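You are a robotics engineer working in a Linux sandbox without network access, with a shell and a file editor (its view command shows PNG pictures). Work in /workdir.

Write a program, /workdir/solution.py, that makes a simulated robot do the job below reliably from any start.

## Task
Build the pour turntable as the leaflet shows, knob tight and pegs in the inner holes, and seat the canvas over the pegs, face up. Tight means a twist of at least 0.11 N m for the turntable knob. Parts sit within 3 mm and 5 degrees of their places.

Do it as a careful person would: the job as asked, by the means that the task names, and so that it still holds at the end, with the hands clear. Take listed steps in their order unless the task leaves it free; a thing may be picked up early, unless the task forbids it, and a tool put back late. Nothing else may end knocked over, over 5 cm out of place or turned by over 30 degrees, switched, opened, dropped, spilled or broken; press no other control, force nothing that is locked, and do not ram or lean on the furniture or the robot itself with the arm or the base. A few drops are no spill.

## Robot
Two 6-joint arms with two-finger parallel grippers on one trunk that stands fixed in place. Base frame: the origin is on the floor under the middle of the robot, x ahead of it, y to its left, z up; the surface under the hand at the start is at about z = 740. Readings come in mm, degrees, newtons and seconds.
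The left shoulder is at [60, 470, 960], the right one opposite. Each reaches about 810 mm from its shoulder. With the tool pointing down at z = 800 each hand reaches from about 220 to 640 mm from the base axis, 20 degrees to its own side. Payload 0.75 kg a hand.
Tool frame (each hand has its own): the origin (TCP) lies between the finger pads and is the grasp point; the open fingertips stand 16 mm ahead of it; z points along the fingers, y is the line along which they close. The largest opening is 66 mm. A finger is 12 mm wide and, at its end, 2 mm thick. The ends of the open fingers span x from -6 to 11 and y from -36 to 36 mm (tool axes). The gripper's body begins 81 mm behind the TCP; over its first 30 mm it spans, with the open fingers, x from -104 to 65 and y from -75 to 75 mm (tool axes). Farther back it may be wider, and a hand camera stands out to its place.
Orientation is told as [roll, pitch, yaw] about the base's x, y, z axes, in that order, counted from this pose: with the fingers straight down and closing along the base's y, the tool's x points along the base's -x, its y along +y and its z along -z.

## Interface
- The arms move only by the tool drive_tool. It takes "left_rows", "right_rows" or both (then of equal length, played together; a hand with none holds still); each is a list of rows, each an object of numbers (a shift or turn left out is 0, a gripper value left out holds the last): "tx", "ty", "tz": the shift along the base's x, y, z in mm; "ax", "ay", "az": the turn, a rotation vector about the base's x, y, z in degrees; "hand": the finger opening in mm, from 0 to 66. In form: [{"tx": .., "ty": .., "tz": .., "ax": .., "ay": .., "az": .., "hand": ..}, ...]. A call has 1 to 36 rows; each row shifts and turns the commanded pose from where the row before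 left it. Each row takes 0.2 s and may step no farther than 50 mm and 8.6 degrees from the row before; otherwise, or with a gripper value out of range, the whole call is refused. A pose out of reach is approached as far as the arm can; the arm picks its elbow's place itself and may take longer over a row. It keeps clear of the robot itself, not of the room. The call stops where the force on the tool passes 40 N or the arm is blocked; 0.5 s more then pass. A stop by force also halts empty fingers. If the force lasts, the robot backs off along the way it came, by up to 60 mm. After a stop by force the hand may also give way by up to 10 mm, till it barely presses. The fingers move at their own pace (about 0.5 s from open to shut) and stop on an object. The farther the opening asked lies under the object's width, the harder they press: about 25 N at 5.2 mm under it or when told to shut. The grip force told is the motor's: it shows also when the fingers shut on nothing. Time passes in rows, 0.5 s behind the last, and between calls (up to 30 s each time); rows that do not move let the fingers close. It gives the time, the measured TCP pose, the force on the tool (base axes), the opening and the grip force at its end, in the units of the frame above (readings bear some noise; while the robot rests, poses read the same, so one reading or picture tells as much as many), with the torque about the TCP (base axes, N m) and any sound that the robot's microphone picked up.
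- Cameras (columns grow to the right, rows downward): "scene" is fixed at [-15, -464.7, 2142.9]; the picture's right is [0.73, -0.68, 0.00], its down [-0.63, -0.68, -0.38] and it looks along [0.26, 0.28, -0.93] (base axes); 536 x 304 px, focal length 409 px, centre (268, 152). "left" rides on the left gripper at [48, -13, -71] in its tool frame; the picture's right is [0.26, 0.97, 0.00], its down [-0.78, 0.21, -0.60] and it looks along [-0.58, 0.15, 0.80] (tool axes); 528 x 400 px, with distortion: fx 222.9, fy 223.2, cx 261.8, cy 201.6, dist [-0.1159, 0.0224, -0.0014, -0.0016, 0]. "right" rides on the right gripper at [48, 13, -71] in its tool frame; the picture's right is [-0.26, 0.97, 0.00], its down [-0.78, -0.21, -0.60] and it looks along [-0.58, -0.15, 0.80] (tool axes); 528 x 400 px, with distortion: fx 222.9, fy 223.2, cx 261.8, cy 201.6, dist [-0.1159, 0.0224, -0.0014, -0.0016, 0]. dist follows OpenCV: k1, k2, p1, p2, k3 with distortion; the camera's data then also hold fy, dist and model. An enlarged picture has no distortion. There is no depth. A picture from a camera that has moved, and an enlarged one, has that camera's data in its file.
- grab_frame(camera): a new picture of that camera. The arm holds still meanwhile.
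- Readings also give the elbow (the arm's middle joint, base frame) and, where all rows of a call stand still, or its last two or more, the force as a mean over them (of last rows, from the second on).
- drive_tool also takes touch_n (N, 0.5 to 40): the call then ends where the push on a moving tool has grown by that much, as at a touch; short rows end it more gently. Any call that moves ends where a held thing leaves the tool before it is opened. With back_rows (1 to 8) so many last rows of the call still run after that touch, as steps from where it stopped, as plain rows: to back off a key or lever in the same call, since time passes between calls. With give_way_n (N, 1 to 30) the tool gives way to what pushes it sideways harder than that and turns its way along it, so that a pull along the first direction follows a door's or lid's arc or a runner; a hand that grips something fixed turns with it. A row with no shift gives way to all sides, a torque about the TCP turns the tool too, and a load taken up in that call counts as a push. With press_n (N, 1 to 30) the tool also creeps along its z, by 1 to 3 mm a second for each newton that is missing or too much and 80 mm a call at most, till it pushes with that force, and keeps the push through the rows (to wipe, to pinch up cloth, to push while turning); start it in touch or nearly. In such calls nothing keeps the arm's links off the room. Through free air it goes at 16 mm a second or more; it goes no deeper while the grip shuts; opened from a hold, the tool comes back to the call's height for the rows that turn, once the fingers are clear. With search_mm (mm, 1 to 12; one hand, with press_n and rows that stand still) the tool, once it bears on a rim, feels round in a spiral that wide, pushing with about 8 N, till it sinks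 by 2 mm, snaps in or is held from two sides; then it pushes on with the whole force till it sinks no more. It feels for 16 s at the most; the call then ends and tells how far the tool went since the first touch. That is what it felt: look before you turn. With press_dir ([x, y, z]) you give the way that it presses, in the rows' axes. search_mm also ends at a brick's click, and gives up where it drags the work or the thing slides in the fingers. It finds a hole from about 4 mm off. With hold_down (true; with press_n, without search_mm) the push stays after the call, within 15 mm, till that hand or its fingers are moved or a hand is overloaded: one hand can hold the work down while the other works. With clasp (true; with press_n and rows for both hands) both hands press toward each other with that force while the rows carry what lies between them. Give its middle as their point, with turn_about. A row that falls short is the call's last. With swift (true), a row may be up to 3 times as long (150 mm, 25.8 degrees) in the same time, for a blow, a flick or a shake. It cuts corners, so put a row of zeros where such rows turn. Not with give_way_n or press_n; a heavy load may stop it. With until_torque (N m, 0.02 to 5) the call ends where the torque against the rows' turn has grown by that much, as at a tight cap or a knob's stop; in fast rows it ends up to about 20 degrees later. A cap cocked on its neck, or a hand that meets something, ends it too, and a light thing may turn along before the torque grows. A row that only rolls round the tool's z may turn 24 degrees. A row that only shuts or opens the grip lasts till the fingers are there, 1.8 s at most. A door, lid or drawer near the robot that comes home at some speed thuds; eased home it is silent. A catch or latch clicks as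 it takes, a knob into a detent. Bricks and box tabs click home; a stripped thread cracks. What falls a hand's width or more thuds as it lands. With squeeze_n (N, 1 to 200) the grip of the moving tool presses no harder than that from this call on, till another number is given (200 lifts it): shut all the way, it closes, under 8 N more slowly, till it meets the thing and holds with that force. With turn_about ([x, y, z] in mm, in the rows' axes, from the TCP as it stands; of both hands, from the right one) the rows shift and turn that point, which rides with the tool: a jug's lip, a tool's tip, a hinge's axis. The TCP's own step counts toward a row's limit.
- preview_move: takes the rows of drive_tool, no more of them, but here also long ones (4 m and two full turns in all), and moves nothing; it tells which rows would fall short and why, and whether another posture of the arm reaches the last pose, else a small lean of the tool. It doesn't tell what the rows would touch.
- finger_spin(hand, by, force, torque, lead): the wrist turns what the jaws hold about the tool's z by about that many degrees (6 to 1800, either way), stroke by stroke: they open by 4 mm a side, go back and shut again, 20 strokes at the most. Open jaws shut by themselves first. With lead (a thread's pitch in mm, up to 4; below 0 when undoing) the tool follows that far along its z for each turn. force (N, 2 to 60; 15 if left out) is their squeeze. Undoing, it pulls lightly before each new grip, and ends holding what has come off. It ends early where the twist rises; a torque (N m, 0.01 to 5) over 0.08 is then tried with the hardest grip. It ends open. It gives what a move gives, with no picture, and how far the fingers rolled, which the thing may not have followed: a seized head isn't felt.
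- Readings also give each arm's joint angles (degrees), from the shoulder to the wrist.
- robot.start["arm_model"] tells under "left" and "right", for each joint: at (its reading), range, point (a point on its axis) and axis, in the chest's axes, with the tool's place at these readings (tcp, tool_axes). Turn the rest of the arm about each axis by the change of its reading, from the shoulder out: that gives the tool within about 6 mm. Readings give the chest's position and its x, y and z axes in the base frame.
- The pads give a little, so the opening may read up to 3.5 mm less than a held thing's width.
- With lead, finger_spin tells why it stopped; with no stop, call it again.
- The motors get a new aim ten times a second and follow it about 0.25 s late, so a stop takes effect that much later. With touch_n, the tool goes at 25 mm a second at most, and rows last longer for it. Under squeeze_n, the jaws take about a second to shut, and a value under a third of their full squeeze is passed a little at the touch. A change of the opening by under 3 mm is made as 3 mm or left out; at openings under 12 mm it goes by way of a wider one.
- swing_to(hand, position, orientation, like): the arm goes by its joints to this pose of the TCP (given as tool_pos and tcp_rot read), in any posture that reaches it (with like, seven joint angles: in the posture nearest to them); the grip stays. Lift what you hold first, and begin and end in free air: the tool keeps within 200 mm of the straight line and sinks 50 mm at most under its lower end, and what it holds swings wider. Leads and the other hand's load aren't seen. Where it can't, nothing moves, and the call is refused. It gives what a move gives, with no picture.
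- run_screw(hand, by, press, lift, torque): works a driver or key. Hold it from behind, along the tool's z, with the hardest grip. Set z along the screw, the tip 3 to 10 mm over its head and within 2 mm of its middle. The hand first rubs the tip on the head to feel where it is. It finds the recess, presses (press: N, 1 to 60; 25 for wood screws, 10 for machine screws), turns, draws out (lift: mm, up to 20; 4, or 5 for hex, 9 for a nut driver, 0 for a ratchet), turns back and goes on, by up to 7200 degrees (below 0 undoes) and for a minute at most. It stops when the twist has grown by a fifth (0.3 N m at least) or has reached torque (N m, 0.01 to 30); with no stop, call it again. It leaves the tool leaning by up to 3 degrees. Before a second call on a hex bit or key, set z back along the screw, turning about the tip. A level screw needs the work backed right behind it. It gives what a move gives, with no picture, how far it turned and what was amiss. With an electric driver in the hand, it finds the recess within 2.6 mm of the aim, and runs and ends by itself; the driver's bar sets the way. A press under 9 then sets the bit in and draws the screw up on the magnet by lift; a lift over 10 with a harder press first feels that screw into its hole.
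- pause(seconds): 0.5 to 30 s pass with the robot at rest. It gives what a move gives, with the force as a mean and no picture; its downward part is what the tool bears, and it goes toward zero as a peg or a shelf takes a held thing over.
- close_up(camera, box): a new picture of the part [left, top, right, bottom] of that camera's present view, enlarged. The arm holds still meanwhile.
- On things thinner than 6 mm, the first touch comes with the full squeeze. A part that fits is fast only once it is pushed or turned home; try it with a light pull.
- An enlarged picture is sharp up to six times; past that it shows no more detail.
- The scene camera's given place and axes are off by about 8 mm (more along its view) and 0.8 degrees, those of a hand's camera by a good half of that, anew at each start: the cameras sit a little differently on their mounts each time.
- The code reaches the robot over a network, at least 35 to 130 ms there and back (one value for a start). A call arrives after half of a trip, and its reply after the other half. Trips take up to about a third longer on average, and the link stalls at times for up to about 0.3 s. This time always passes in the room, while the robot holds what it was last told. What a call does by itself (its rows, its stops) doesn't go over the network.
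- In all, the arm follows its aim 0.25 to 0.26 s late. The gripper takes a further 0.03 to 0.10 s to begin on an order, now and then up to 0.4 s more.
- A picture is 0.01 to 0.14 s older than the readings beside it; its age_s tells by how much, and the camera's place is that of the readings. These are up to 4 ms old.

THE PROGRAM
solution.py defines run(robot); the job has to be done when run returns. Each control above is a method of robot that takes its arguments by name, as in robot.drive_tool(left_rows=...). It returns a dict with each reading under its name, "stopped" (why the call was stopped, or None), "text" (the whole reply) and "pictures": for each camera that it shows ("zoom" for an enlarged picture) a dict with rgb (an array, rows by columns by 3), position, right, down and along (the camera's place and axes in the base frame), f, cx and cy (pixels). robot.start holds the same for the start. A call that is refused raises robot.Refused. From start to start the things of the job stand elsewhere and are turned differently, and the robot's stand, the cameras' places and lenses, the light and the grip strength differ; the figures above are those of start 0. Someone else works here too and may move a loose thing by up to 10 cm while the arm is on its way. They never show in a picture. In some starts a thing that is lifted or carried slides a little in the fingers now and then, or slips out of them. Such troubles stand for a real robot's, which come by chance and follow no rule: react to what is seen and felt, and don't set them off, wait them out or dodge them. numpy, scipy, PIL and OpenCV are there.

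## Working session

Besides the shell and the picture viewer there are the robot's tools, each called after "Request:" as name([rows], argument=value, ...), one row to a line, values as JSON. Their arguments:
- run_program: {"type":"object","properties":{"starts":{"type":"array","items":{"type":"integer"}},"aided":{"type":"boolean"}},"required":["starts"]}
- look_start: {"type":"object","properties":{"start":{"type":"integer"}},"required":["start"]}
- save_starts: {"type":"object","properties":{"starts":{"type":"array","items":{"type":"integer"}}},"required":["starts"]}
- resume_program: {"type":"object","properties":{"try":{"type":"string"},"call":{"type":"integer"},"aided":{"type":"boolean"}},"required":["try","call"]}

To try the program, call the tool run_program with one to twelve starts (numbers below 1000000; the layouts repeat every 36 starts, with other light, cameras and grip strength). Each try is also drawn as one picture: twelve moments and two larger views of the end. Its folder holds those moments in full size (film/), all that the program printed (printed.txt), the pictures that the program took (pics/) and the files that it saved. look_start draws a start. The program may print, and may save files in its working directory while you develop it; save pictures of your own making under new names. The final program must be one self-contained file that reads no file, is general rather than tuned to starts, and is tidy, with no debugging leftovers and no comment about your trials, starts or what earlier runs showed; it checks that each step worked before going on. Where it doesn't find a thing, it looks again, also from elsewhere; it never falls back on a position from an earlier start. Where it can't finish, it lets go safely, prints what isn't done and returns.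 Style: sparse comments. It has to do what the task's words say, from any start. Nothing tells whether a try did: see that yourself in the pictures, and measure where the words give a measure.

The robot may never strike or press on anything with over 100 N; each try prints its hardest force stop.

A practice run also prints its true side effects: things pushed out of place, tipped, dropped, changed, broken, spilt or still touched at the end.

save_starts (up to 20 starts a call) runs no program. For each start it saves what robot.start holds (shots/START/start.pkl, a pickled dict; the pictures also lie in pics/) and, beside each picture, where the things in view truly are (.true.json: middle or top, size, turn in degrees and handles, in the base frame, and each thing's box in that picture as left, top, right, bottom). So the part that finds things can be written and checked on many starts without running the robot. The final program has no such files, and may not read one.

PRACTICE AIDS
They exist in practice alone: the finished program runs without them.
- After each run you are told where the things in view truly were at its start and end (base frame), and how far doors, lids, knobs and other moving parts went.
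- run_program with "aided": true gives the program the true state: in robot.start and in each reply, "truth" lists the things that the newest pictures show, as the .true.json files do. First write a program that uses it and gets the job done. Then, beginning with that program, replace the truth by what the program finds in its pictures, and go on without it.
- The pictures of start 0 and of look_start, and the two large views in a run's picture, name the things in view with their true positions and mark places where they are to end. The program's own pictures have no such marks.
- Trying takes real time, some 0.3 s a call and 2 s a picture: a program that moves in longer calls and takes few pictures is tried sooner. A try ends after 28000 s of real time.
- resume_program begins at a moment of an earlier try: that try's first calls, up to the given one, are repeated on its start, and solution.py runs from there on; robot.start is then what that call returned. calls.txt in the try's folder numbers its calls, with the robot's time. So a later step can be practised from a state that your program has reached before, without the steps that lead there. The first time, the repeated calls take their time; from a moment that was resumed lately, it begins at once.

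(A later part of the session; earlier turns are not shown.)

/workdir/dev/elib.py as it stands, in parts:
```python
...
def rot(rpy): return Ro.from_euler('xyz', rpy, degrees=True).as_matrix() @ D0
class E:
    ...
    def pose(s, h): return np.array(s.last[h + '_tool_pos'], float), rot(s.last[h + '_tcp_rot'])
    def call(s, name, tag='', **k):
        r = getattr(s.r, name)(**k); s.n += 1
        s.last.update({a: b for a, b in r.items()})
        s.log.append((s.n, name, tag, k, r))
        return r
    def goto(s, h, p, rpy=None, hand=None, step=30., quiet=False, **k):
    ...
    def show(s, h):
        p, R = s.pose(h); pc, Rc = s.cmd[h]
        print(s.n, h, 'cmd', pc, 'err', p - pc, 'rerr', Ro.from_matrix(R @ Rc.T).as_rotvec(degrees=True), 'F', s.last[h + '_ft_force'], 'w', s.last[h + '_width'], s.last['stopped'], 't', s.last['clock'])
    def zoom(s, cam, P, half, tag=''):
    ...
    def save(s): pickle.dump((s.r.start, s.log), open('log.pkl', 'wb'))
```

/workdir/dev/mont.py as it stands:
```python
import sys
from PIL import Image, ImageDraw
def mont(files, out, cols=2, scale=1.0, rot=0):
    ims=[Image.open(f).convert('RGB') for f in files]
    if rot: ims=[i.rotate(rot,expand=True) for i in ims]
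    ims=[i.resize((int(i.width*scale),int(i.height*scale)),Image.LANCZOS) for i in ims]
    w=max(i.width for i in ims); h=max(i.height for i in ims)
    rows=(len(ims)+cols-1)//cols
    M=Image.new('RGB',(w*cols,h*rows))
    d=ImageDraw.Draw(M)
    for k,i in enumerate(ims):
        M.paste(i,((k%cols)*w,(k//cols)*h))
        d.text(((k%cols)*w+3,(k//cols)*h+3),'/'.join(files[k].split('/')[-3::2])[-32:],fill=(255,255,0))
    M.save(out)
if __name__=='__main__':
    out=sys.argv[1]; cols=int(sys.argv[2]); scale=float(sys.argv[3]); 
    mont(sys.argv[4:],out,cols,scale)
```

View /workdir/view/a.png

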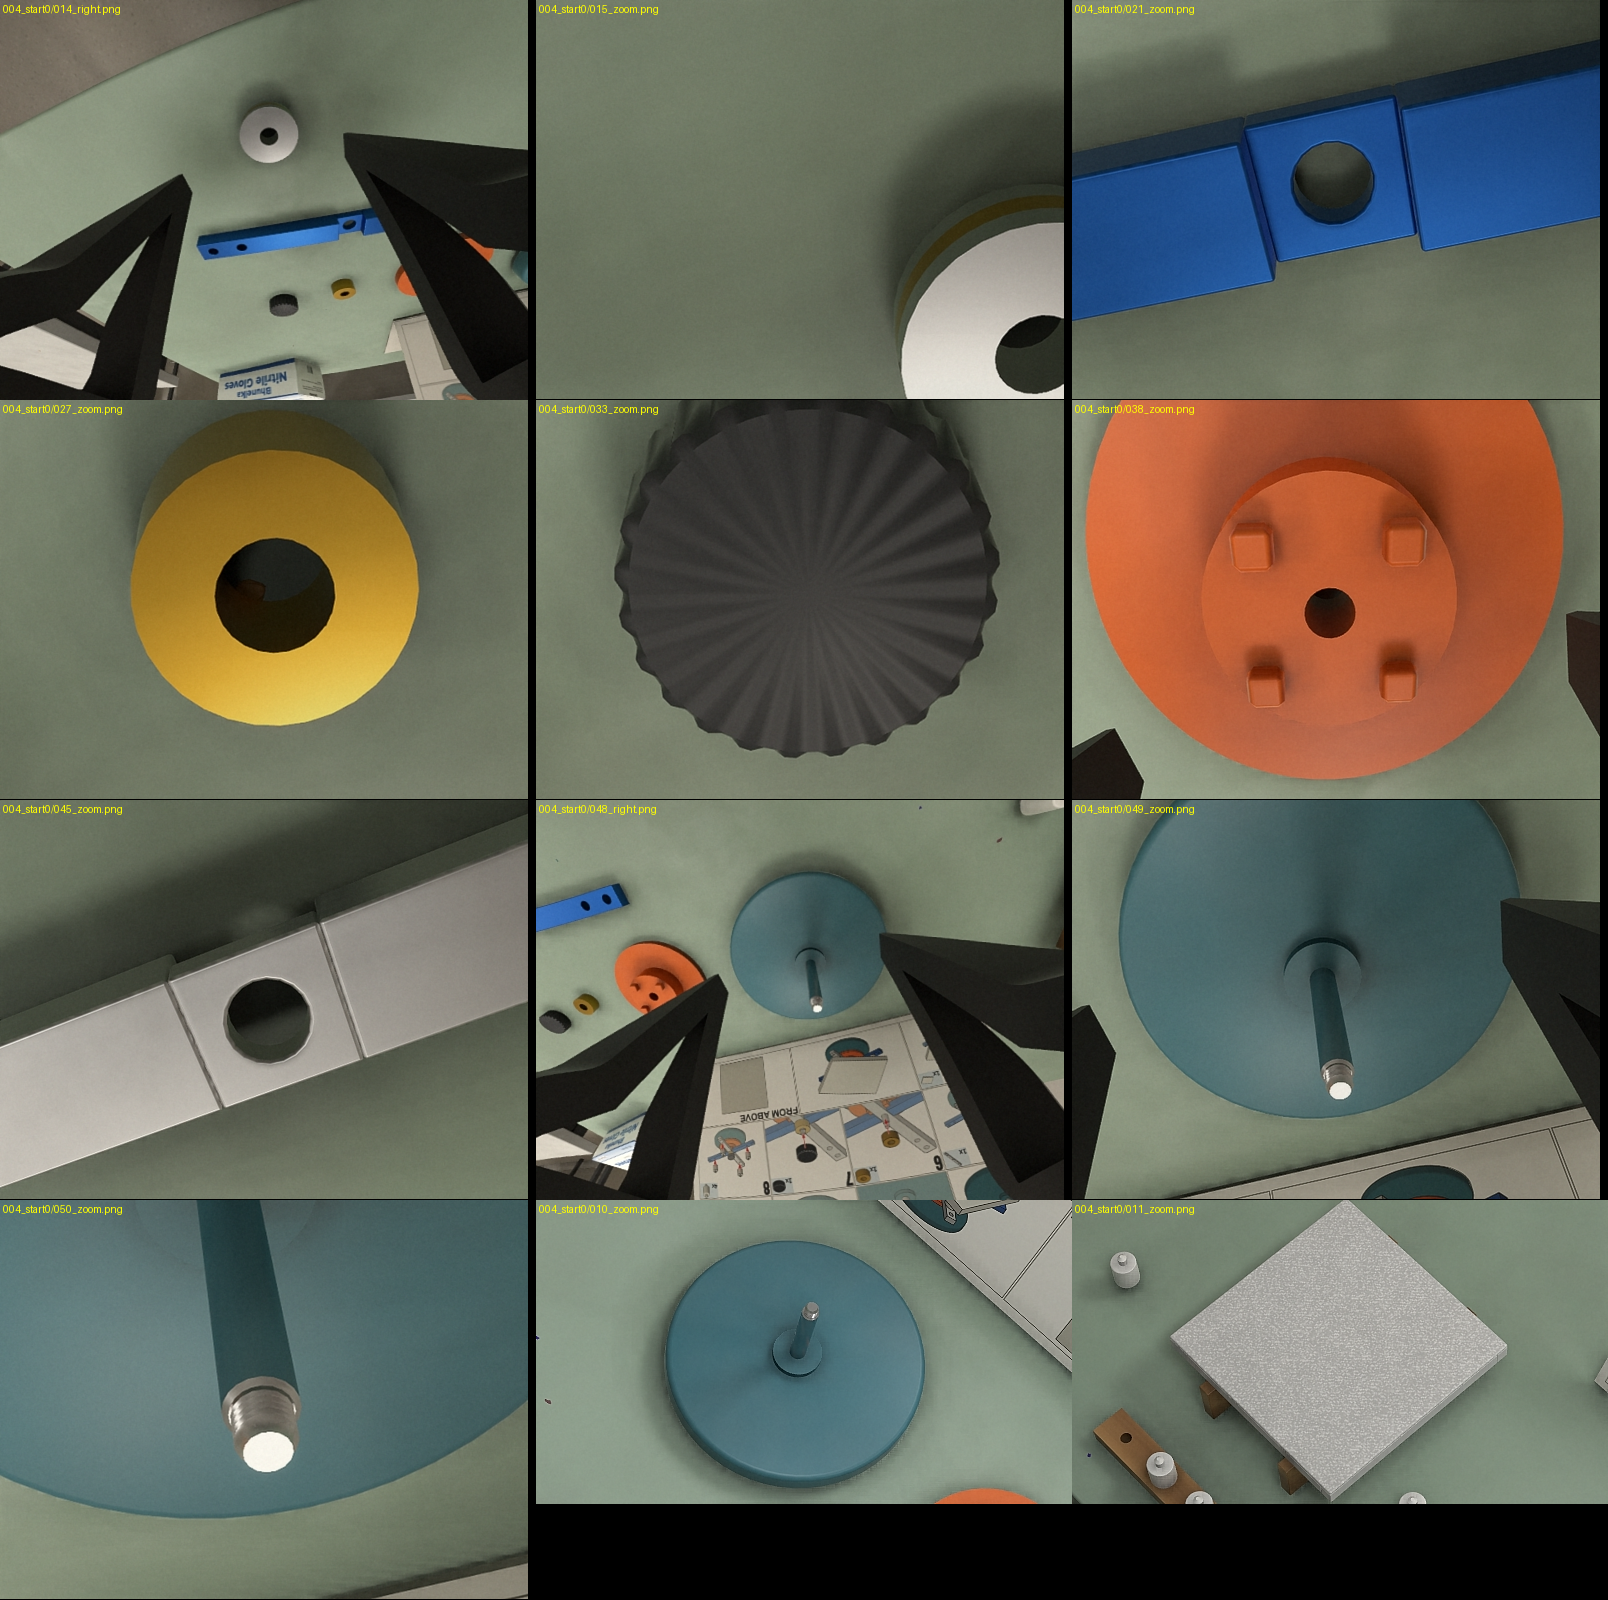

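Request:
save_starts(starts=[12,13,14,15,16,17,18,19,20,21,22,23])

```text
shots/12: start.pkl, pics/000_scene.true.json, pics/000_right.true.json, pics/000_left.true.json
shots/13: start.pkl, pics/000_scene.true.json, pics/000_right.true.json, pics/000_left.true.json
shots/14: start.pkl, pics/000_scene.true.json, pics/000_right.true.json, pics/000_left.true.json
shots/15: start.pkl, pics/000_scene.true.json, pics/000_right.true.json, pics/000_left.true.json
shots/16: start.pkl, pics/000_scene.true.json, pics/000_right.true.json, pics/000_left.true.json
shots/17: start.pkl, pics/000_scene.true.json, pics/000_right.true.json, pics/000_left.true.json
shots/18: start.pkl, pics/000_scene.true.json, pics/000_right.true.json, pics/000_left.true.json
shots/19: start.pkl, pics/000_scene.true.json, pics/000_right.true.json, pics/000_left.true.json
shots/20: start.pkl, pics/000_scene.true.json, pics/000_right.true.json, pics/000_left.true.json
shots/21: start.pkl, pics/000_scene.true.json, pics/000_right.true.json, pics/000_left.true.json
shots/22: start.pkl, pics/000_scene.true.json, pics/000_right.true.json, pics/000_left.true.json
shots/23: start.pkl, pics/000_scene.true.json, pics/000_right.true.json, pics/000_left.true.json
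```

```bash
cd /workdir; cat > dev/layout.py <<'EOF'
import json, glob, numpy as np, cv2, sys
def things(s):
    out=[]
    for f in glob.glob(f'/workdir/shots/{s}/pics/*.true.json'):
        for t in json.load(open(f))['things']:
            if not any(o['name']==t['name'] and o['centre']==t['centre'] for o in out): out.append(t)
    return out
if __name__=='__main__':
    tiles=[]; k=0.3
    col={'turntable base':(140,120,40),'thrust bearing':(160,160,160),'turntable hub':(30,110,240),'blue turntable arm':(230,80,0),'silver turntable arm':(150,150,150),'brass collar':(0,190,220),'canvas peg':(200,0,200),'class canvas':(100,100,100),'turntable knob':(0,0,0),'turntable leaflet':(0,160,0)}
    for s in range(24):
        im=np.full((220,390,3),255,np.uint8)
        P=lambda x,y:(int((600-y)*k),int((860-x)*k))
        for y in (470,-470): cv2.circle(im,P(60,y),int(590*k),(200,220,255),1)
        line=f'{s}:'
        for t in things(s):
            x,y,z=t['centre']; n=t['name']
            if 'arm' in n or 'class' in n or 'leaf' in n:
                a=np.radians(t['yaw']); u=np.array([np.cos(a),np.sin(a)]); v=np.array([-u[1],u[0]])
                cv2.polylines(im,[np.array([P(*(np.array([x,y])+i*u*t['size'][0]/2+j*v*t['size'][1]/2)) for i,j in ((1,1),(1,-1),(-1,-1),(-1,1))])],True,col[n],2)
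            else: cv2.circle(im,P(x,y),int(t['size'][0]/2*k),(0,0,255) if t['tilt'] else col[n],-1)
            if t['tilt']: line+=f' TILT {n} {t["centre"]} {t["yaw"]} {t["tilt"]}'
            if n=='turntable base': line+=f' base {x,y} R {np.hypot(x-60,y+470):.0f} L {np.hypot(x-60,y-470):.0f}'
            if n=='class canvas': line+=f' canvas {x,y} {t["yaw"]}'
        print(line, 'pegs',sum(t['name']=='canvas peg' for t in things(s)))
        cv2.putText(im,str(s),(3,15),0,.5,(0,0,0)); cv2.rectangle(im,(0,0),(389,219),(0,0,0)); tiles.append(im)
    cv2.imwrite('view/a.png',np.vstack([np.hstack(tiles[i:i+4]) for i in range(0,24,4)]))
EOF
python3 dev/layout.py
```

```text
0: base (501.0, -198.0) R 518 L 800 canvas (465.0, 160.0) -90.0 pegs 4
1: base (393.0, 32.0) R 602 L 550 canvas (415.0, 260.0) -90.0 pegs 4
2: base (507.0, -143.0) R 554 L 759 TILT canvas peg [375.0, 215.0, 751.0] -91.0 90 canvas (515.0, 160.0) -90.0 pegs 4
3: base (601.0, -158.0) R 625 L 829 canvas (515.0, 160.0) -90.0 pegs 4
4: base (435.0, 68.0) R 656 L 550 canvas (415.0, 360.0) -90.0 pegs 2
5: base (450.0, -9.0) R 604 L 618 canvas (515.0, 310.0) -90.0 pegs 4
6: base (484.0, -90.0) R 569 L 702 canvas (515.0, 210.0) -90.0 pegs 4
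7: base (480.0, 78.0) R 690 L 575 canvas (465.0, 310.0) -90.0 pegs 4
8: base (507.0, -11.0) R 641 L 657 canvas (415.0, 260.0) -90.0 pegs 4
9: base (567.0, -87.0) R 635 L 753 canvas (515.0, 210.0) -90.0 pegs 4
10: base (515.0, 8.0) R 660 L 648 canvas (465.0, 210.0) -90.0 pegs 4
11: base (425.0, 26.0) R 616 L 575 TILT canvas peg [287.0, 328.0, 751.0] 94.0 90 canvas (415.0, 260.0) -90.0 pegs 4
12: base (560.0, -238.0) R 551 L 867 canvas (565.0, 210.0) -90.0 pegs 4
13: base (547.0, 26.0) R 695 L 659 canvas (465.0, 260.0) -90.0 pegs 4
14: base (341.0, 47.0) R 588 L 508 canvas (415.0, 360.0) -90.0 pegs 4
15: base (539.0, -18.0) R 659 L 684 TILT canvas peg [444.0, 179.0, 751.0] -92.0 90 canvas (565.0, 210.0) -90.0 pegs 4
16: base (577.0, 7.0) R 703 L 694 TILT canvas peg [282.0, 400.0, 751.0] -90.0 90 canvas (515.0, 310.0) -90.0 pegs 4
17: base (443.0, -101.0) R 532 L 688 canvas (465.0, 310.0) -90.0 pegs 4
18: base (590.0, -156.0) R 616 L 820 canvas (565.0, 160.0) -90.0 pegs 4
19: base (407.0, -21.0) R 567 L 601 canvas (465.0, 310.0) -90.0 pegs 4
20: base (454.0, -48.0) R 577 L 651 canvas (415.0, 260.0) -90.0 pegs 4
21: base (557.0, -82.0) R 631 L 743 TILT canvas peg [346.0, 176.0, 751.0] 91.0 90 canvas (465.0, 160.0) -90.0 pegs 4
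22: base (390.0, -27.0) R 552 L 597 TILT canvas peg [359.0, 198.0, 751.0] -94.0 90 canvas (465.0, 210.0) -90.0 pegs 4
23: base (590.0, 23.0) R 724 L 693 canvas (515.0, 260.0) -90.0 pegs 4
```

View /workdir/view/a.png

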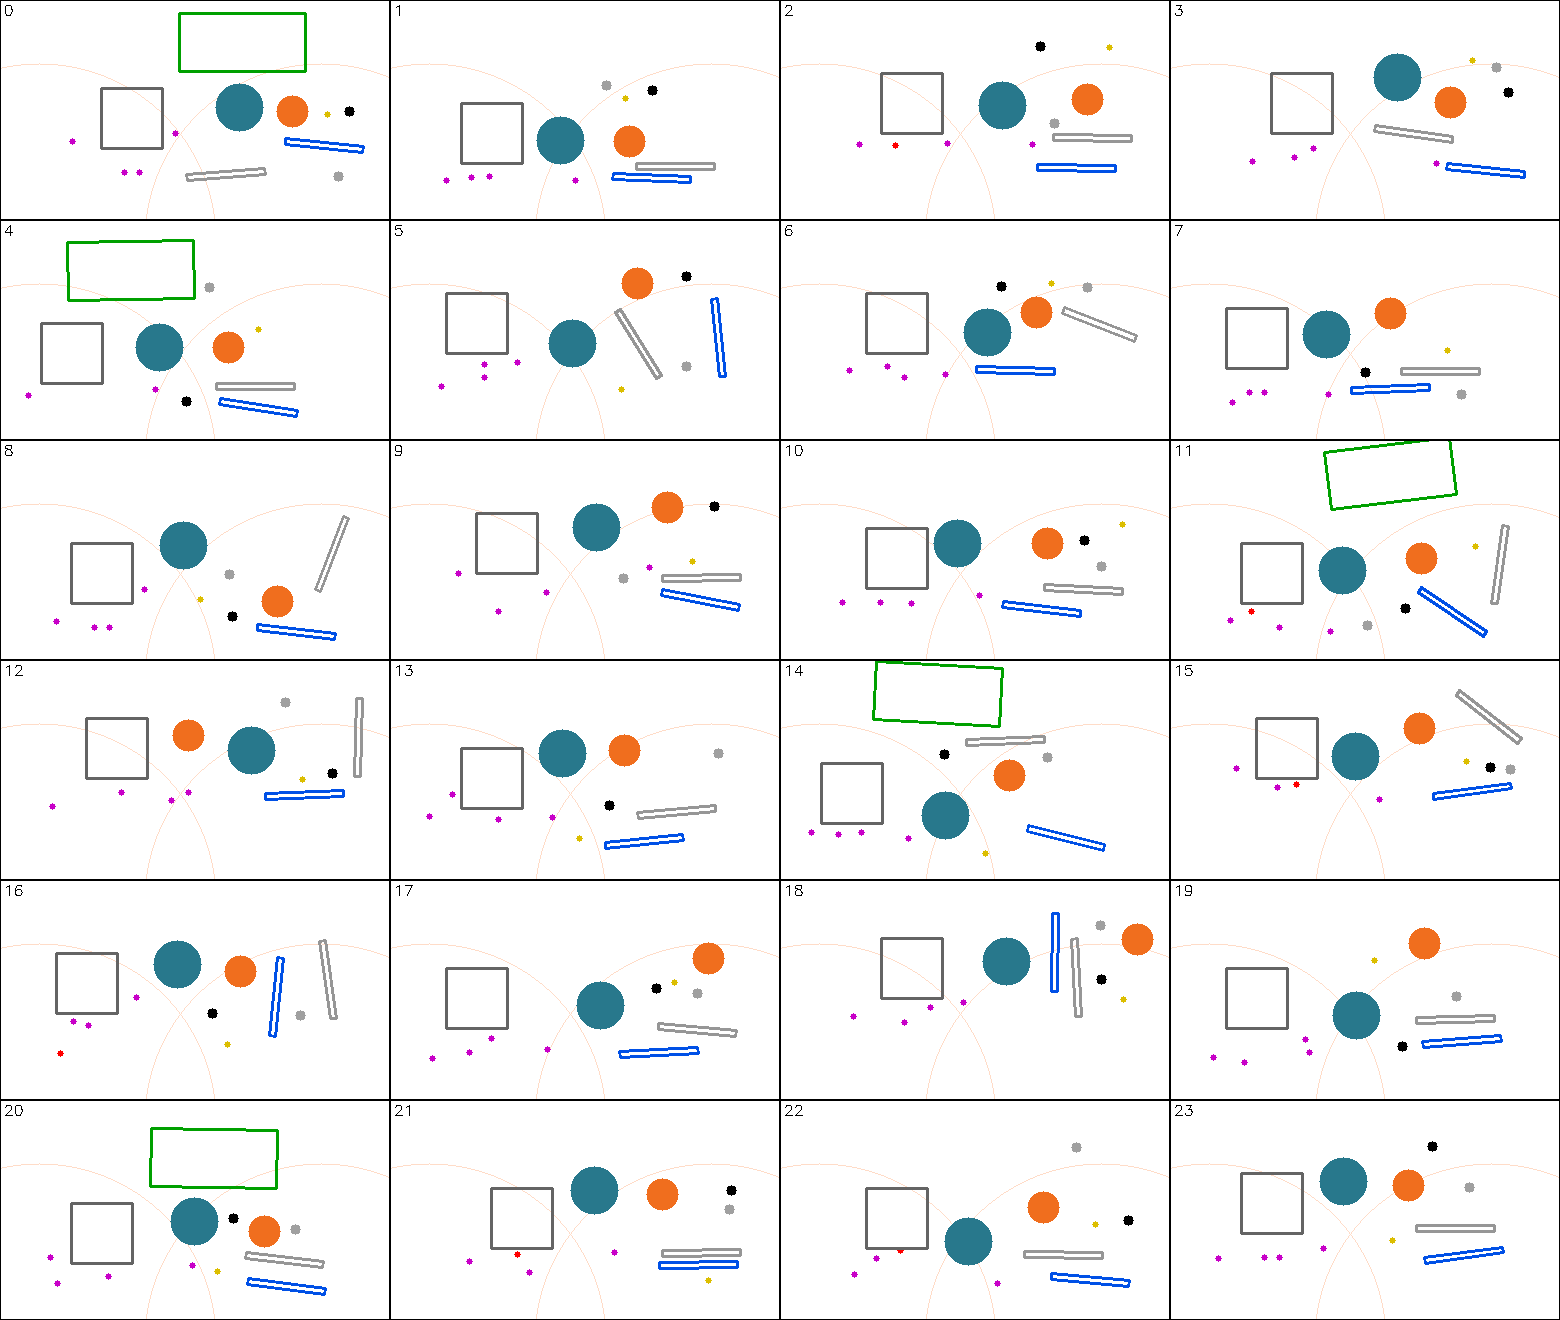

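```bash
cd /workdir; cat > dev/k1.py <<'EOF'
import sys; sys.path.insert(0,'dev')
from elib import *
st,log=pickle.load(open('runs/004_start0/log.pkl','rb'))
def Rx(a): c,s=np.cos(a),np.sin(a); return np.array([[1,0,0],[0,c,-s],[0,s,c]])
def Ry(a): c,s=np.cos(a),np.sin(a); return np.array([[c,0,s],[0,1,0],[-s,0,c]])
def Rz(a): c,s=np.cos(a),np.sin(a); return np.array([[c,-s,0],[s,c,0],[0,0,1]])
def fk(h,q):
    sg=1 if h=='right' else -1
    q=np.radians(q)
    R=Rz(sg*q[0])@Ry(q[1]); p=np.array([60,-470*sg,960])+R@[60,0,300]
    R=R@Ry(q[3]-np.pi/2); p=p+R@[300,0,0]
    R=R@Rx(sg*q[4])@Ry(q[5])@Rx(sg*q[6]); p=p+R@[199.8,0,0]
    return p,R@np.array([[0,0,1],[0,1,0],[-1,0,0]])
for n,name,tag,k,r in log:
    if name!='drive_tool': continue
    h='left' if 'left_rows' in k else 'right'
    p,R=fk(h,r[h+'_joint angles'])
    print(n,h,r[h+'_joint angles'],p-r[h+'_tool_pos'],Ro.from_matrix(R@rot(r[h+'_tcp_rot']).T).as_rotvec(degrees=True))
for s in range(4):
    d=pickle.load(open(f'shots/{s}/start.pkl','rb'))
    for h in ('left','right'):
        m=d['arm_model'][h]; p,R=fk(h,m['at']); print(p-m['tcp']-[0,0,960],Ro.from_matrix(R@np.array(m['tool_axes'])).as_rotvec(degrees=True))
EOF
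python3 dev/k1.py
```

```text
1 left [-9.3, -31.0, 0.0, 119.5, 0.4, 92.4, -9.6] [0.16 0.02 0.04] [-0.04  0.12 -0.02]
2 left [-9.7, -31.0, 0.0, 119.5, 0.4, 92.4, -9.8] [ 0.44 -0.04  0.24] [ 0.05  0.02 -0.12]
3 left [-9.8, -31.1, 0.0, 119.6, 0.4, 92.4, -9.8] [0.09 0.21 0.15] [ 0.05  0.02 -0.02]
4 left [-9.8, -31.1, 0.0, 119.6, 0.4, 92.4, -9.8] [0.19 0.21 0.25] [ 0.05  0.02 -0.02]
6 right [-34.0, -25.1, 0.0, 116.0, 0.2, 89.0, -34.3] [ 0.3  -0.37  0.21] [0.01 0.1  0.1 ]
10 right [-15.6, -18.3, 0.0, 139.8, 0.4, 57.9, -15.8] [ 0.14 -0.2   0.13] [ 0.06  0.03 -0.01]
11 right [-15.2, -1.6, 0.0, 147.6, 0.3, 33.3, -15.6] [ 0.69 -0.3   0.26] [-0.03 -0.02  0.15]
14 right [-15.1, -16.7, 0.0, 140.8, 0.4, 57.0, -15.6] [0.1  0.2  0.14] [0.01 0.07 0.08]
15 right [-2.0, -1.0, 0.0, 123.0, 0.3, 57.9, -2.2] [ 0.26  0.18 -0.37] [0.05 0.09 0.04]
16 right [-2.0, 11.8, 0.0, 127.9, 0.2, 40.0, -2.1] [ 0.79 -0.15  0.09] [ 0.02 -0.1  -0.05]
19 right [-1.9, 1.3, 0.0, 122.7, 0.3, 57.8, -2.2] [ 0.59  0.23 -0.2 ] [0.02 0.09 0.04]
20 right [-2.9, 17.2, 0.0, 98.2, 0.3, 65.0, -3.1] [ 0.05  0.12 -0.43] [-0.01  0.19  0.07]
21 right [-3.1, 27.9, 0.0, 103.1, 0.2, 49.0, -3.3] [ 0.13 -0.48 -0.36] [-0.05  0.09  0.07]
24 right [-3.0, 19.6, 0.0, 97.9, 0.3, 64.8, -3.3] [ 0.43  0.21 -0.07] [-0.    0.08 -0.03]
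25 right [-12.4, 20.9, 0.0, 92.5, 0.2, 67.0, -12.6] [ 0.35  0.29 -0.18] [0.07 0.05 0.12]
26 right [-12.6, 30.6, 0.0, 97.8, 0.2, 51.7, -12.6] [-0.14 -0.46 -0.76] [-0.02  0.16 -0.02]
29 right [-12.5, 23.0, 0.0, 92.6, 0.3, 66.9, -12.7] [ 0.1   0.04 -0.43] [0.01 0.08 0.09]
30 right [12.4, 21.2, 0.0, 92.4, 0.2, 67.0, 12.3] [ 0.31 -0.18 -0.19] [-0.05  0.03  0.02]
31 right [12.5, 27.4, 0.0, 96.7, 0.2, 55.9, 12.4] [ 0.4  -0.06 -0.76] [-0.04  0.04 -0.01]
34 right [12.5, 22.9, 0.0, 92.8, 0.2, 66.6, 12.4] [ 0.38 -0.17 -0.23] [-0.02 -0.01  0.01]
35 right [55.4, 12.0, 0.0, 106.6, -0.1, 62.2, 55.4] [ 0.08  0.49 -0.32] [-0.01  0.08  0.04]
36 right [55.6, 21.9, 0.0, 111.3, -0.2, 46.7, 55.6] [ 0.44  0.31 -0.19] [-0.    0.02  0.04]
39 right [55.5, 13.6, 0.0, 106.5, -0.3, 62.1, 55.7] [ 0.11  0.55 -0.32] [-0.06  0.13  0.03]
40 right [35.2, 27.3, 0.0, 82.0, -0.3, 71.1, 35.2] [-0.1   0.25 -0.18] [-0.06  0.06 -0.  ]
[ 0.07 -0.4  -0.21] [-0.    0.05 -0.05]
[ 0.27  0.2  -0.01] [-0.    0.05  0.04]
[ 0.24 -0.32 -0.12] [-0.01  0.04 -0.04]
[ 0.17  0.41 -0.12] [0.   0.05 0.05]
[ 0.1  -0.27 -0.32] [ 0.01  0.05 -0.04]
[ 0.29  0.23 -0.06] [0.   0.05 0.04]
[ 0.14 -0.25 -0.43] [ 0.    0.05 -0.04]
[ 0.34  0.19 -0.13] [0.   0.05 0.05]
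```

```bash
cd /workdir; cat > dev/kin.py <<'EOF'
import numpy as np
from scipy.spatial.transform import Rotation as Ro
def Rx(a): c,s=np.cos(a),np.sin(a); return np.array([[1,0,0],[0,c,-s],[0,s,c]])
def Ry(a): c,s=np.cos(a),np.sin(a); return np.array([[c,0,s],[0,1,0],[-s,0,c]])
def Rz(a): c,s=np.cos(a),np.sin(a); return np.array([[c,-s,0],[s,c,0],[0,0,1]])
FL=np.array([[0,0,1],[0,1,0],[-1,0,0.]])
SH={'left':np.array([60,470,960.]),'right':np.array([60,-470,960.])}
L1=np.hypot(60,300); A1=np.arctan2(60,300); L2=300.; L3=200.
def fk(h,q,jac=False):
    R1=Rz(q[0]); R2=R1@Ry(q[1]); e=SH[h]+R2@[60,0,300]
    R3=R2@Ry(q[2]-np.pi/2); w=e+R3[:,0]*L2
    R4=R3@Rx(q[3]); R5=R4@Ry(q[4]); R6=R5@Rx(q[5]); p=w+R6[:,0]*L3
    if jac:
        ax=np.array([R1[:,2],R1[:,1],R1[:,1],R3[:,0],R4[:,1],R5[:,0]]); o=np.array([SH[h],SH[h],e,w,w,w])
        return p,R6@FL,np.vstack([np.cross(ax,p-o).T,ax.T])
    return p,R6@FL
def ik(h,p,R,near=None):
    w=p-L3*R[:,2]-SH[h]; d=np.linalg.norm(w)
    if d>L1+L2-0.01 or d<50: return None
    q0=np.arctan2(w[1],w[0]); el=np.arctan2(np.hypot(w[0],w[1]),w[2])
    q1=el-np.arccos((L1*L1+d*d-L2*L2)/(2*L1*d))-A1
    q2=np.pi-np.arccos((L1*L1+L2*L2-d*d)/(2*L1*L2))+A1
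    M=(Rz(q0)@Ry(q1+q2-np.pi/2)).T@R@FL.T
    out=[]
    for s in (1,-1):
        q4=s*np.arccos(np.clip(M[0,0],-1,1))
        out.append(np.array([q0,q1,q2,np.arctan2(s*M[1,0],-s*M[2,0]),q4,np.arctan2(s*M[0,1],s*M[0,2])]))
    if near is None: return out[0]
    return min(out,key=lambda q:np.abs(q-near).sum())
def joints(h,r):
    q=np.radians(np.array(r[h+'_joint angles']))[[0,1,3,4,5,6]]
    return q*([1,1,1,1,1,1] if h=='right' else [-1,1,1,-1,1,-1])
EOF
cat > dev/k2.py <<'EOF'
import sys; sys.path.insert(0,'dev')
from elib import *
from kin import *
st,log=pickle.load(open(sys.argv[1]+'/log.pkl','rb'))
cmd={h:(np.array(st[h+'_tool_pos']),rot(st[h+'_tcp_rot'])) for h in SH}
qp={h:joints(h,st) for h in SH}
for n,name,tag,k,r in log:
    if name!='drive_tool': continue
    h='left' if 'left_rows' in k else 'right'
    p,R=cmd[h]
    for row in k[h+'_rows']:
        p=p+[row.get(a,0) for a in ('tx','ty','tz')]; R=Ro.from_rotvec([row.get(a,0) for a in ('ax','ay','az')],degrees=True).as_matrix()@R
    cmd[h]=(p,R); q=ik(h,np.array(r[h+'_tool_pos']),rot(r[h+'_tcp_rot']),joints(h,r)); qc=ik(h,p,R,q)
    J=fk(h,q,True)[2]; tau=J.T@np.r_[np.array(r[h+'_ft_force'])/1000,r[h+'_ft_torque']]
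    print(n,h[0],'dq',np.degrees(q-qp[h]),'cmd-q',np.degrees(qc-q),'tau',tau); qp[h]=q
EOF
python3 dev/k2.py runs/004_start0
```

```text
1 l dq [ 70.88 -56.02  64.04  -0.38  -7.95  71.06] cmd-q [-0.97 -0.65  1.58  1.01 -1.5  -1.14] tau [ 0.11 -0.23 -1.61  0.08 -0.92 -0.03]
2 l dq [ 0.51  0.03  0.02 -0.08  0.07  0.21] cmd-q [-1.48 -0.67  1.56  1.09 -1.57 -1.35] tau [-0.22  0.07 -1.55 -0.22 -1.12 -0.02]
3 l dq [ 0.01 -0.04  0.04  0.   -0.01  0.01] cmd-q [-1.49 -0.63  1.52  1.09 -1.56 -1.36] tau [-0.06  0.02 -1.34 -0.07 -0.9  -0.03]
4 l dq [ 0.   -0.02  0.03  0.   -0.01  0.01] cmd-q [-1.5  -0.61  1.48  1.09 -1.55 -1.37] tau [-0.21 -0.04 -1.57 -0.23 -0.98 -0.01]
6 r dq [-64.11 -21.15   9.82   0.35  10.74 -64.21] cmd-q [-0.01  0.83 -0.17 -0.67 -0.38  0.11] tau [-0.04  0.35  1.8  -0.09  0.67 -0.01]
10 r dq [ 18.5    6.87  23.74   0.08 -31.06  18.53] cmd-q [ 0.61  1.56  0.22 -0.77 -0.93  0.93] tau [-0.11 -0.46 -0.72 -0.07 -0.02  0.01]
11 r dq [  0.32  16.69   7.88  -0.   -24.6    0.22] cmd-q [ 0.29  1.96 -0.25 -1.02 -0.81  1.05] tau [-0.09 -0.57 -0.56 -0.05  0.02  0.  ]
14 r dq [  0.03 -15.08  -6.89   0.07  23.67  -0.11] cmd-q [ 0.26 -0.05 -0.77 -0.84  0.    0.82] tau [-0.03  0.53  0.32  0.05 -0.35  0.04]
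15 r dq [ 13.16  15.61 -17.78  -0.16   0.95  13.45] cmd-q [ 0.2   1.4  -1.13 -0.61  0.21  0.42] tau [0.02 0.39 1.85 0.06 0.85 0.02]
16 r dq [  0.04  12.88   4.93  -0.08 -17.81   0.04] cmd-q [ 0.15  1.28 -0.1  -0.65 -0.69  0.56] tau [-0.13 -0.86 -0.66 -0.08  0.02 -0.02]
19 r dq [  0.03 -10.62  -5.14   0.12  17.66  -0.1 ] cmd-q [ 0.13 -0.86 -0.92 -0.65  0.36  0.47] tau [-0.02  1.19  0.88  0.04 -0.17  0.02]
20 r dq [ -0.99  15.93 -24.53   0.04   7.11  -0.87] cmd-q [-0.06  0.96 -1.31 -0.67  0.42  0.12] tau [0.06 0.58 1.99 0.08 1.01 0.03]
21 r dq [ -0.14  10.73   4.88  -0.05 -15.92  -0.18] cmd-q [ 0.08  0.91 -0.48 -0.69 -0.06  0.43] tau [-0.09 -1.03 -0.87 -0.04 -0.11 -0.01]
24 r dq [ 0.03 -8.3  -5.15  0.03 15.76 -0.12] cmd-q [ 0.05 -1.47 -1.05 -0.65  0.58  0.42] tau [-0.16  1.39  0.66 -0.03 -0.28 -0.  ]
25 r dq [-9.39  1.32 -5.46 -0.16  2.25 -9.12] cmd-q [-0.    0.61 -0.96 -0.53  0.24  0.11] tau [0.24 0.32 2.03 0.1  1.21 0.01]
26 r dq [ -0.14   9.63   5.31   0.13 -15.33  -0.16] cmd-q [ 0.14  0.97 -0.53 -0.73 -0.16  0.4 ] tau [ 0.07 -1.3  -0.84  0.02 -0.01  0.04]
29 r dq [ 0.05 -7.53 -5.26  0.03 15.26  0.01] cmd-q [ 0.09 -1.49 -1.01 -0.7   0.3   0.25] tau [-0.14  1.58  0.73 -0.05 -0.3   0.02]
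30 r dq [24.92 -1.78 -0.18 -0.06  0.11 24.94] cmd-q [ 0.3   0.2  -0.68 -0.49  0.27  0.4 ] tau [-0.12  0.67  2.03 -0.02  1.05  0.02]
31 r dq [  0.09   6.11   4.33  -0.01 -11.05   0.06] cmd-q [ 0.21  0.84 -0.22 -0.51 -0.22  0.4 ] tau [-0.38 -0.99 -0.92 -0.1  -0.13  0.01]
34 r dq [ 0.02 -4.4  -3.96 -0.01 10.71  0.05] cmd-q [ 0.19 -1.51 -1.06 -0.47  0.61  0.29] tau [-0.51  1.41  0.65 -0.17 -0.25  0.01]
35 r dq [ 42.88 -10.97  13.86  -0.39  -4.46  43.06] cmd-q [-0.08  0.3  -0.89  0.26  0.26 -0.3 ] tau [0.06 0.59 1.71 0.07 0.75 0.01]
36 r dq [  0.24   9.92   4.71  -0.06 -15.5    0.21] cmd-q [-0.32  0.8  -0.1   0.33 -0.17 -0.54] tau [ 0.06 -1.15 -1.06  0.04 -0.14 -0.  ]
39 r dq [-0.14 -8.38 -4.74 -0.15 15.3   0.08] cmd-q [-0.18 -1.25 -0.87  0.46  0.46 -0.59] tau [ 0.07  1.03  0.77  0.02 -0.08 -0.01]
40 r dq [-20.34  13.81 -24.61   0.09   9.03 -20.61] cmd-q [-0.31  0.79 -1.26  0.21  0.58 -0.38] tau [ 0.19  0.59  2.31  0.05  1.38 -0.01]
```

```bash
cd /workdir; cat > dev/e2.py <<'EOF'
def gq(e,h,q,**k):
    p,R=fk(h,q); return e.goto(h,p,R,quiet=True,**k)
def run(robot):
    e = E(robot); h='right'
    T = {t['name']: t for t in robot.start['truth']}
    c=np.array(T['turntable base']['centre'])
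    p=np.array([c[0]-10,c[1],930.])
    r=e.call('swing_to',hand=h,position=list(p),orientation=[0,0,0]); e.cmd[h]=(p,rot([0,0,0])); e.show(h)
    q=ik(h,p,rot([0,0,0]))
    for j in range(6):
        st=np.radians([0.3,0.4,0.4,0.5,0.5,0.5][j])
        for i,s in enumerate([1]*6+[-1]*12+[1]*6):
            q[j]+=s*st; gq(e,h,q)
            if i%3==2: e.zoom(h,c-[0,0,25],105,f'j{j}')
    for dp,rpy in (([0,0,140],[0,0,0]),([0,0,200],[0,0,0]),([0,0,260],[0,0,0]),([0,0,200],[0,0,40]),([0,0,200],[0,0,80]),([0,0,200],[0,0,120]),([0,0,200],[0,0,60]),([0,0,200],[0,0,0]),([0,0,200],[0,0,-40]),([0,0,200],[0,0,-80]),([-60,0,170],[0,-15,0]),([-100,0,150],[0,-30,0]),([-160,0,170],[0,0,0]),([-160,-160,200],[0,0,45]),([-160,160,200],[0,0,-45]),([0,-50,170],[15,0,0]),([0,50,170],[-15,0,0]),([-10,0,140],[0,0,0])):
        e.goto(h,c+dp,rpy,quiet=True); e.zoom(h,c-[0,0,25],105,'pose')
    e.call('grab_frame',camera=h)
    for w in (50,35,20,10,0):
        e.goto(h,e.cmd[h][0],hand=w,quiet=True); e.call('pause',seconds=0.5); e.zoom(h,e.pose(h)[0]+[0,0,-8],110,f'w{w}'); print(e.last['right_width'])
    e.goto(h,[c[0],c[1],900],hand=40)
    e.goto(h,[c[0],c[1],860],hand=40)
    e.zoom(h,e.pose(h)[0]+[0,0,-8],110,'pre')
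    e.goto(h,[c[0],c[1],815],hand=40,step=10)
    e.zoom(h,e.pose(h)[0]+[0,0,-8],110,'pre')
    e.goto(h,[c[0],c[1],815],hand=0); e.call('pause',seconds=1); e.show(h)
    for i in range(8):
        e.goto(h,e.cmd[h][0]+[0,0,6]); print([t['centre'] for t in e.last['truth'] if 'base' in t['name']])
    e.zoom(h,e.pose(h)[0]+[0,0,-8],150,'lift')
    e.goto(h,e.cmd[h][0]+[-100,60,0],step=8)
    for i in range(8):
        e.goto(h,e.cmd[h][0]+[0,0,-6])
    e.goto(h,e.cmd[h][0],hand=50); e.goto(h,e.cmd[h][0]+[0,0,100])
    e.save()
EOF
cat dev/elib.py dev/kin.py dev/e2.py > solution.py
```

```text
(no output)
```

Request:
run_program(starts=[0], aided=true)

```text
start 0: the program ran to its end; ended at 196 s after 272 calls; force stops 0; side effects: none; picture: runs/006_start0/film.png
truly, at the start (base frame, mm): turntable base middle [501.0, -198.0, 790.0], turned 95.0 degrees; thrust bearing middle [273.0, -528.0, 746.0], turned 94.0 degrees; turntable hub middle [489.0, -374.0, 756.0], turned 75.0 degrees; blue turntable arm middle [374.0, -481.0, 746.0], turned -96.0 degrees; silver turntable arm middle [279.0, -153.0, 746.0], turned 94.0 degrees; brass collar middle [480.0, -493.0, 746.0], turned 42.0 degrees; canvas peg middle [390.0, 360.0, 762.0], turned -59.0 degrees; canvas peg middle [285.0, 185.0, 767.0], turned -90.0 degrees; canvas peg middle [285.0, 135.0, 767.0], turned -90.0 degrees; canvas peg middle [415.0, 15.0, 762.0], turned 83.0 degrees; class canvas middle [465.0, 160.0, 793.0], turned -90.0 degrees; turntable knob middle [490.0, -566.0, 747.0], turned 80.0 degrees; turntable leaflet middle [719.0, -207.0, 873.0], turned -90.0 degrees
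truly, at the end (base frame, mm): turntable base middle [442.0, -170.0, 790.0], turned 116.0 degrees; thrust bearing middle [273.0, -528.0, 746.0], turned 94.0 degrees; turntable hub middle [489.0, -374.0, 756.0], turned 75.0 degrees; blue turntable arm middle [374.0, -481.0, 746.0], turned -96.0 degrees; silver turntable arm middle [279.0, -153.0, 746.0], turned 94.0 degrees; brass collar middle [480.0, -493.0, 746.0], turned 42.0 degrees; canvas peg middle [390.0, 360.0, 762.0], turned -59.0 degrees; canvas peg middle [285.0, 185.0, 767.0], turned -90.0 degrees; canvas peg middle [285.0, 135.0, 767.0], turned -90.0 degrees; canvas peg middle [415.0, 15.0, 762.0], turned 83.0 degrees; class canvas middle [465.0, 160.0, 793.0], turned -90.0 degrees; turntable knob middle [490.0, -566.0, 747.0], turned 80.0 degrees; turntable leaflet middle [719.0, -207.0, 873.0], turned -90.0 degrees
0.7 0.1] F [0.6, 1.9, 1.2] w 9.8 None t 177.6
[[500.0, -199.0, 790.0]]
254 right cmd [ 501. -198.  827.] err [ -5.5  -1.4 -14.8] rerr [0.4 1.2 0.3] F [0.2, 2.8, -4.1] w 9.6 None t 178.6
[[498.0, -199.0, 790.0]]
255 right cmd [ 501. -198.  833.] err [ -8.1  -1.7 -20.5] rerr [-0.01  1.9   0.4 ] F [1.3, 2.7, -3.7] w 9.6 None t 179.4
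[[495.0, -199.0, 790.0]]
256 right cmd [ 501. -198.  839.] err [-10.   -2.3 -26. ] rerr [-0.31  2.3   0.51] F [1.3, 3.7, -6.3] w 9.6 None t 180.2
[[494.0, -200.0, 790.0]]
257 right cmd [ 501. -198.  845.] err [-12.5  -4.  -31.2] rerr [-0.81  3.1   0.52] F [-1.8, 1.5, -11.2] w 9.6 None t 181.0
[[491.0, -201.0, 791.0]]
258 right cmd [ 501. -198.  851.] err [-12.9  -8.8 -36.6] rerr [-1.4   3.8   0.15] F [-2.7, -1.5, -14.6] w 9.6 None t 181.8
[[490.0, -206.0, 791.0]]
259 right cmd [ 501. -198.  857.] err [-13.3  -9.3 -40. ] rerr [-1.6   4.2   0.16] F [-3.1, -2.0, -15.2] w 9.6 None t 182.7
[[490.0, -206.0, 794.0]]
260 right cmd [ 501. -198.  863.] err [-13.2  -9.5 -43.7] rerr [-1.8   4.4   0.17] F [-1.1, -0.9, -15.2] w 9.6 None t 183.8
[[490.0, -207.0, 797.0]]
262 right cmd [ 401. -138.  863.] err [ 15.8 -19.1 -20.6] rerr [-0.9   2.    0.12] F [2.1, 1.6, 0.9] w 0.0 stopped in row 13 (right hand): the held thing left the tool; the commanded pose is now the measured one t 187.4
263 right cmd [ 401. -138.  857.] err [ 17.5 -17.5 -15.4] rerr [-0.5   1.5   0.11] F [0.4, 2.0, 2.3] w 0.0 None t 188.2
264 right cmd [ 401. -138.  851.] err [ 18.1 -17.1 -12.4] rerr [-0.3  1.3  0.1] F [0.7, 1.1, 2.3] w 0.0 None t 189.1
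265 right cmd [ 401. -138.  845.] err [ 17.9 -17.2 -12.4] rerr [-0.2  1.2  0.1] F [1.7, 0.9, 1.5] w 0.0 None t 189.9
266 right cmd [ 401. -138.  839.] err [ 18.1 -17.5 -12.7] rerr [-0.3  1.3  0.1] F [-0.1, 1.7, 2.5] w 0.0 None t 190.7
267 right cmd [ 401. -138.  833.] err [ 18.8 -17.  -12.7] rerr [-0.2  1.3  0.1] F [0.8, 1.6, 2.8] w 0.0 None t 191.5
268 right cmd [ 401. -138.  827.] err [ 18.6 -17.1 -12.7] rerr [-0.2  1.2  0.1] F [1.2, 1.2, 2.2] w 0.0 None t 192.3
269 right cmd [ 401. -138.  821.] err [ 18.4 -17.1 -12.4] rerr [-0.2  1.2  0.1] F [0.1, 1.0, 2.9] w 0.0 None t 193.2
270 right cmd [ 401. -138.  815.] err [ 17.7 -16.2 -10.2] rerr [-0.1  1.3  0. ] F [-2.1, 0.2, 5.8] w 0.0 None t 194.0
271 right cmd [ 401. -138.  815.] err [ 17.4 -17.4 -15.1] rerr [-0.2  1.5  0. ] F [1.5, 1.3, 1.8] w 50.4 None t 195.0
272 right cmd [ 401. -138.  915.] err [ 15.  -21.1 -35.4] rerr [-2.1   3.3  -0.04] F [0.4, -0.6, -3.4] w 50.4 None t 196.4
```

```bash
cd /workdir; cat > dev/k3.py <<'EOF'
import sys; sys.path.insert(0,'dev')
from elib import *
from kin import *
st,log=pickle.load(open(sys.argv[1]+'/log.pkl','rb'))
h='right'; k=log[0][3]; p,R=np.array(k['position']),rot(k['orientation'])
rows=[]
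for n,name,tag,k,r in log[1:]:
    if name!='drive_tool': continue
    for row in k[h+'_rows']:
        p=p+[row.get(a,0) for a in ('tx','ty','tz')]; R=Ro.from_rotvec([row.get(a,0) for a in ('ax','ay','az')],degrees=True).as_matrix()@R
    q=ik(h,np.array(r[h+'_tool_pos']),rot(r[h+'_tcp_rot']),joints(h,r)); qc=ik(h,p,R,q)
    J=fk(h,q,True)[2]; tau=J.T@np.r_[np.array(r[h+'_ft_force'])/1000,r[h+'_ft_torque']]
    rows.append((np.degrees(qc),np.degrees(q),tau))
rows=np.array(rows)
for j in range(6):
    a=rows[24*j:24*j+24]
    print('j',j); print(' cmd',a[:,0,j]-a[0,0,j]); print(' q  ',a[:,1,j]-a[0,0,j]); print(' tau',a[:,2,j]); print(' mean err',(a[:,0]-a[:,1]).mean(0))
EOF
python3 dev/k3.py runs/006_start0; P=runs/006_start0/pics; python3 dev/mont.py view/a.png 3 0.8 $(ls $P/*png | tail -9)
```

```text
AttributeError: 'NoneType' object has no attribute 'degrees'

The above exception was the direct cause of the following exception:

Traceback (most recent call last):
  File "/workdir/dev/k3.py", line 13, in <module>
    rows.append((np.degrees(qc),np.degrees(q),tau))
                 ~~~~~~~~~~^^^^
TypeError: loop of ufunc does not support argument 0 of type NoneType which has no callable degrees method
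```

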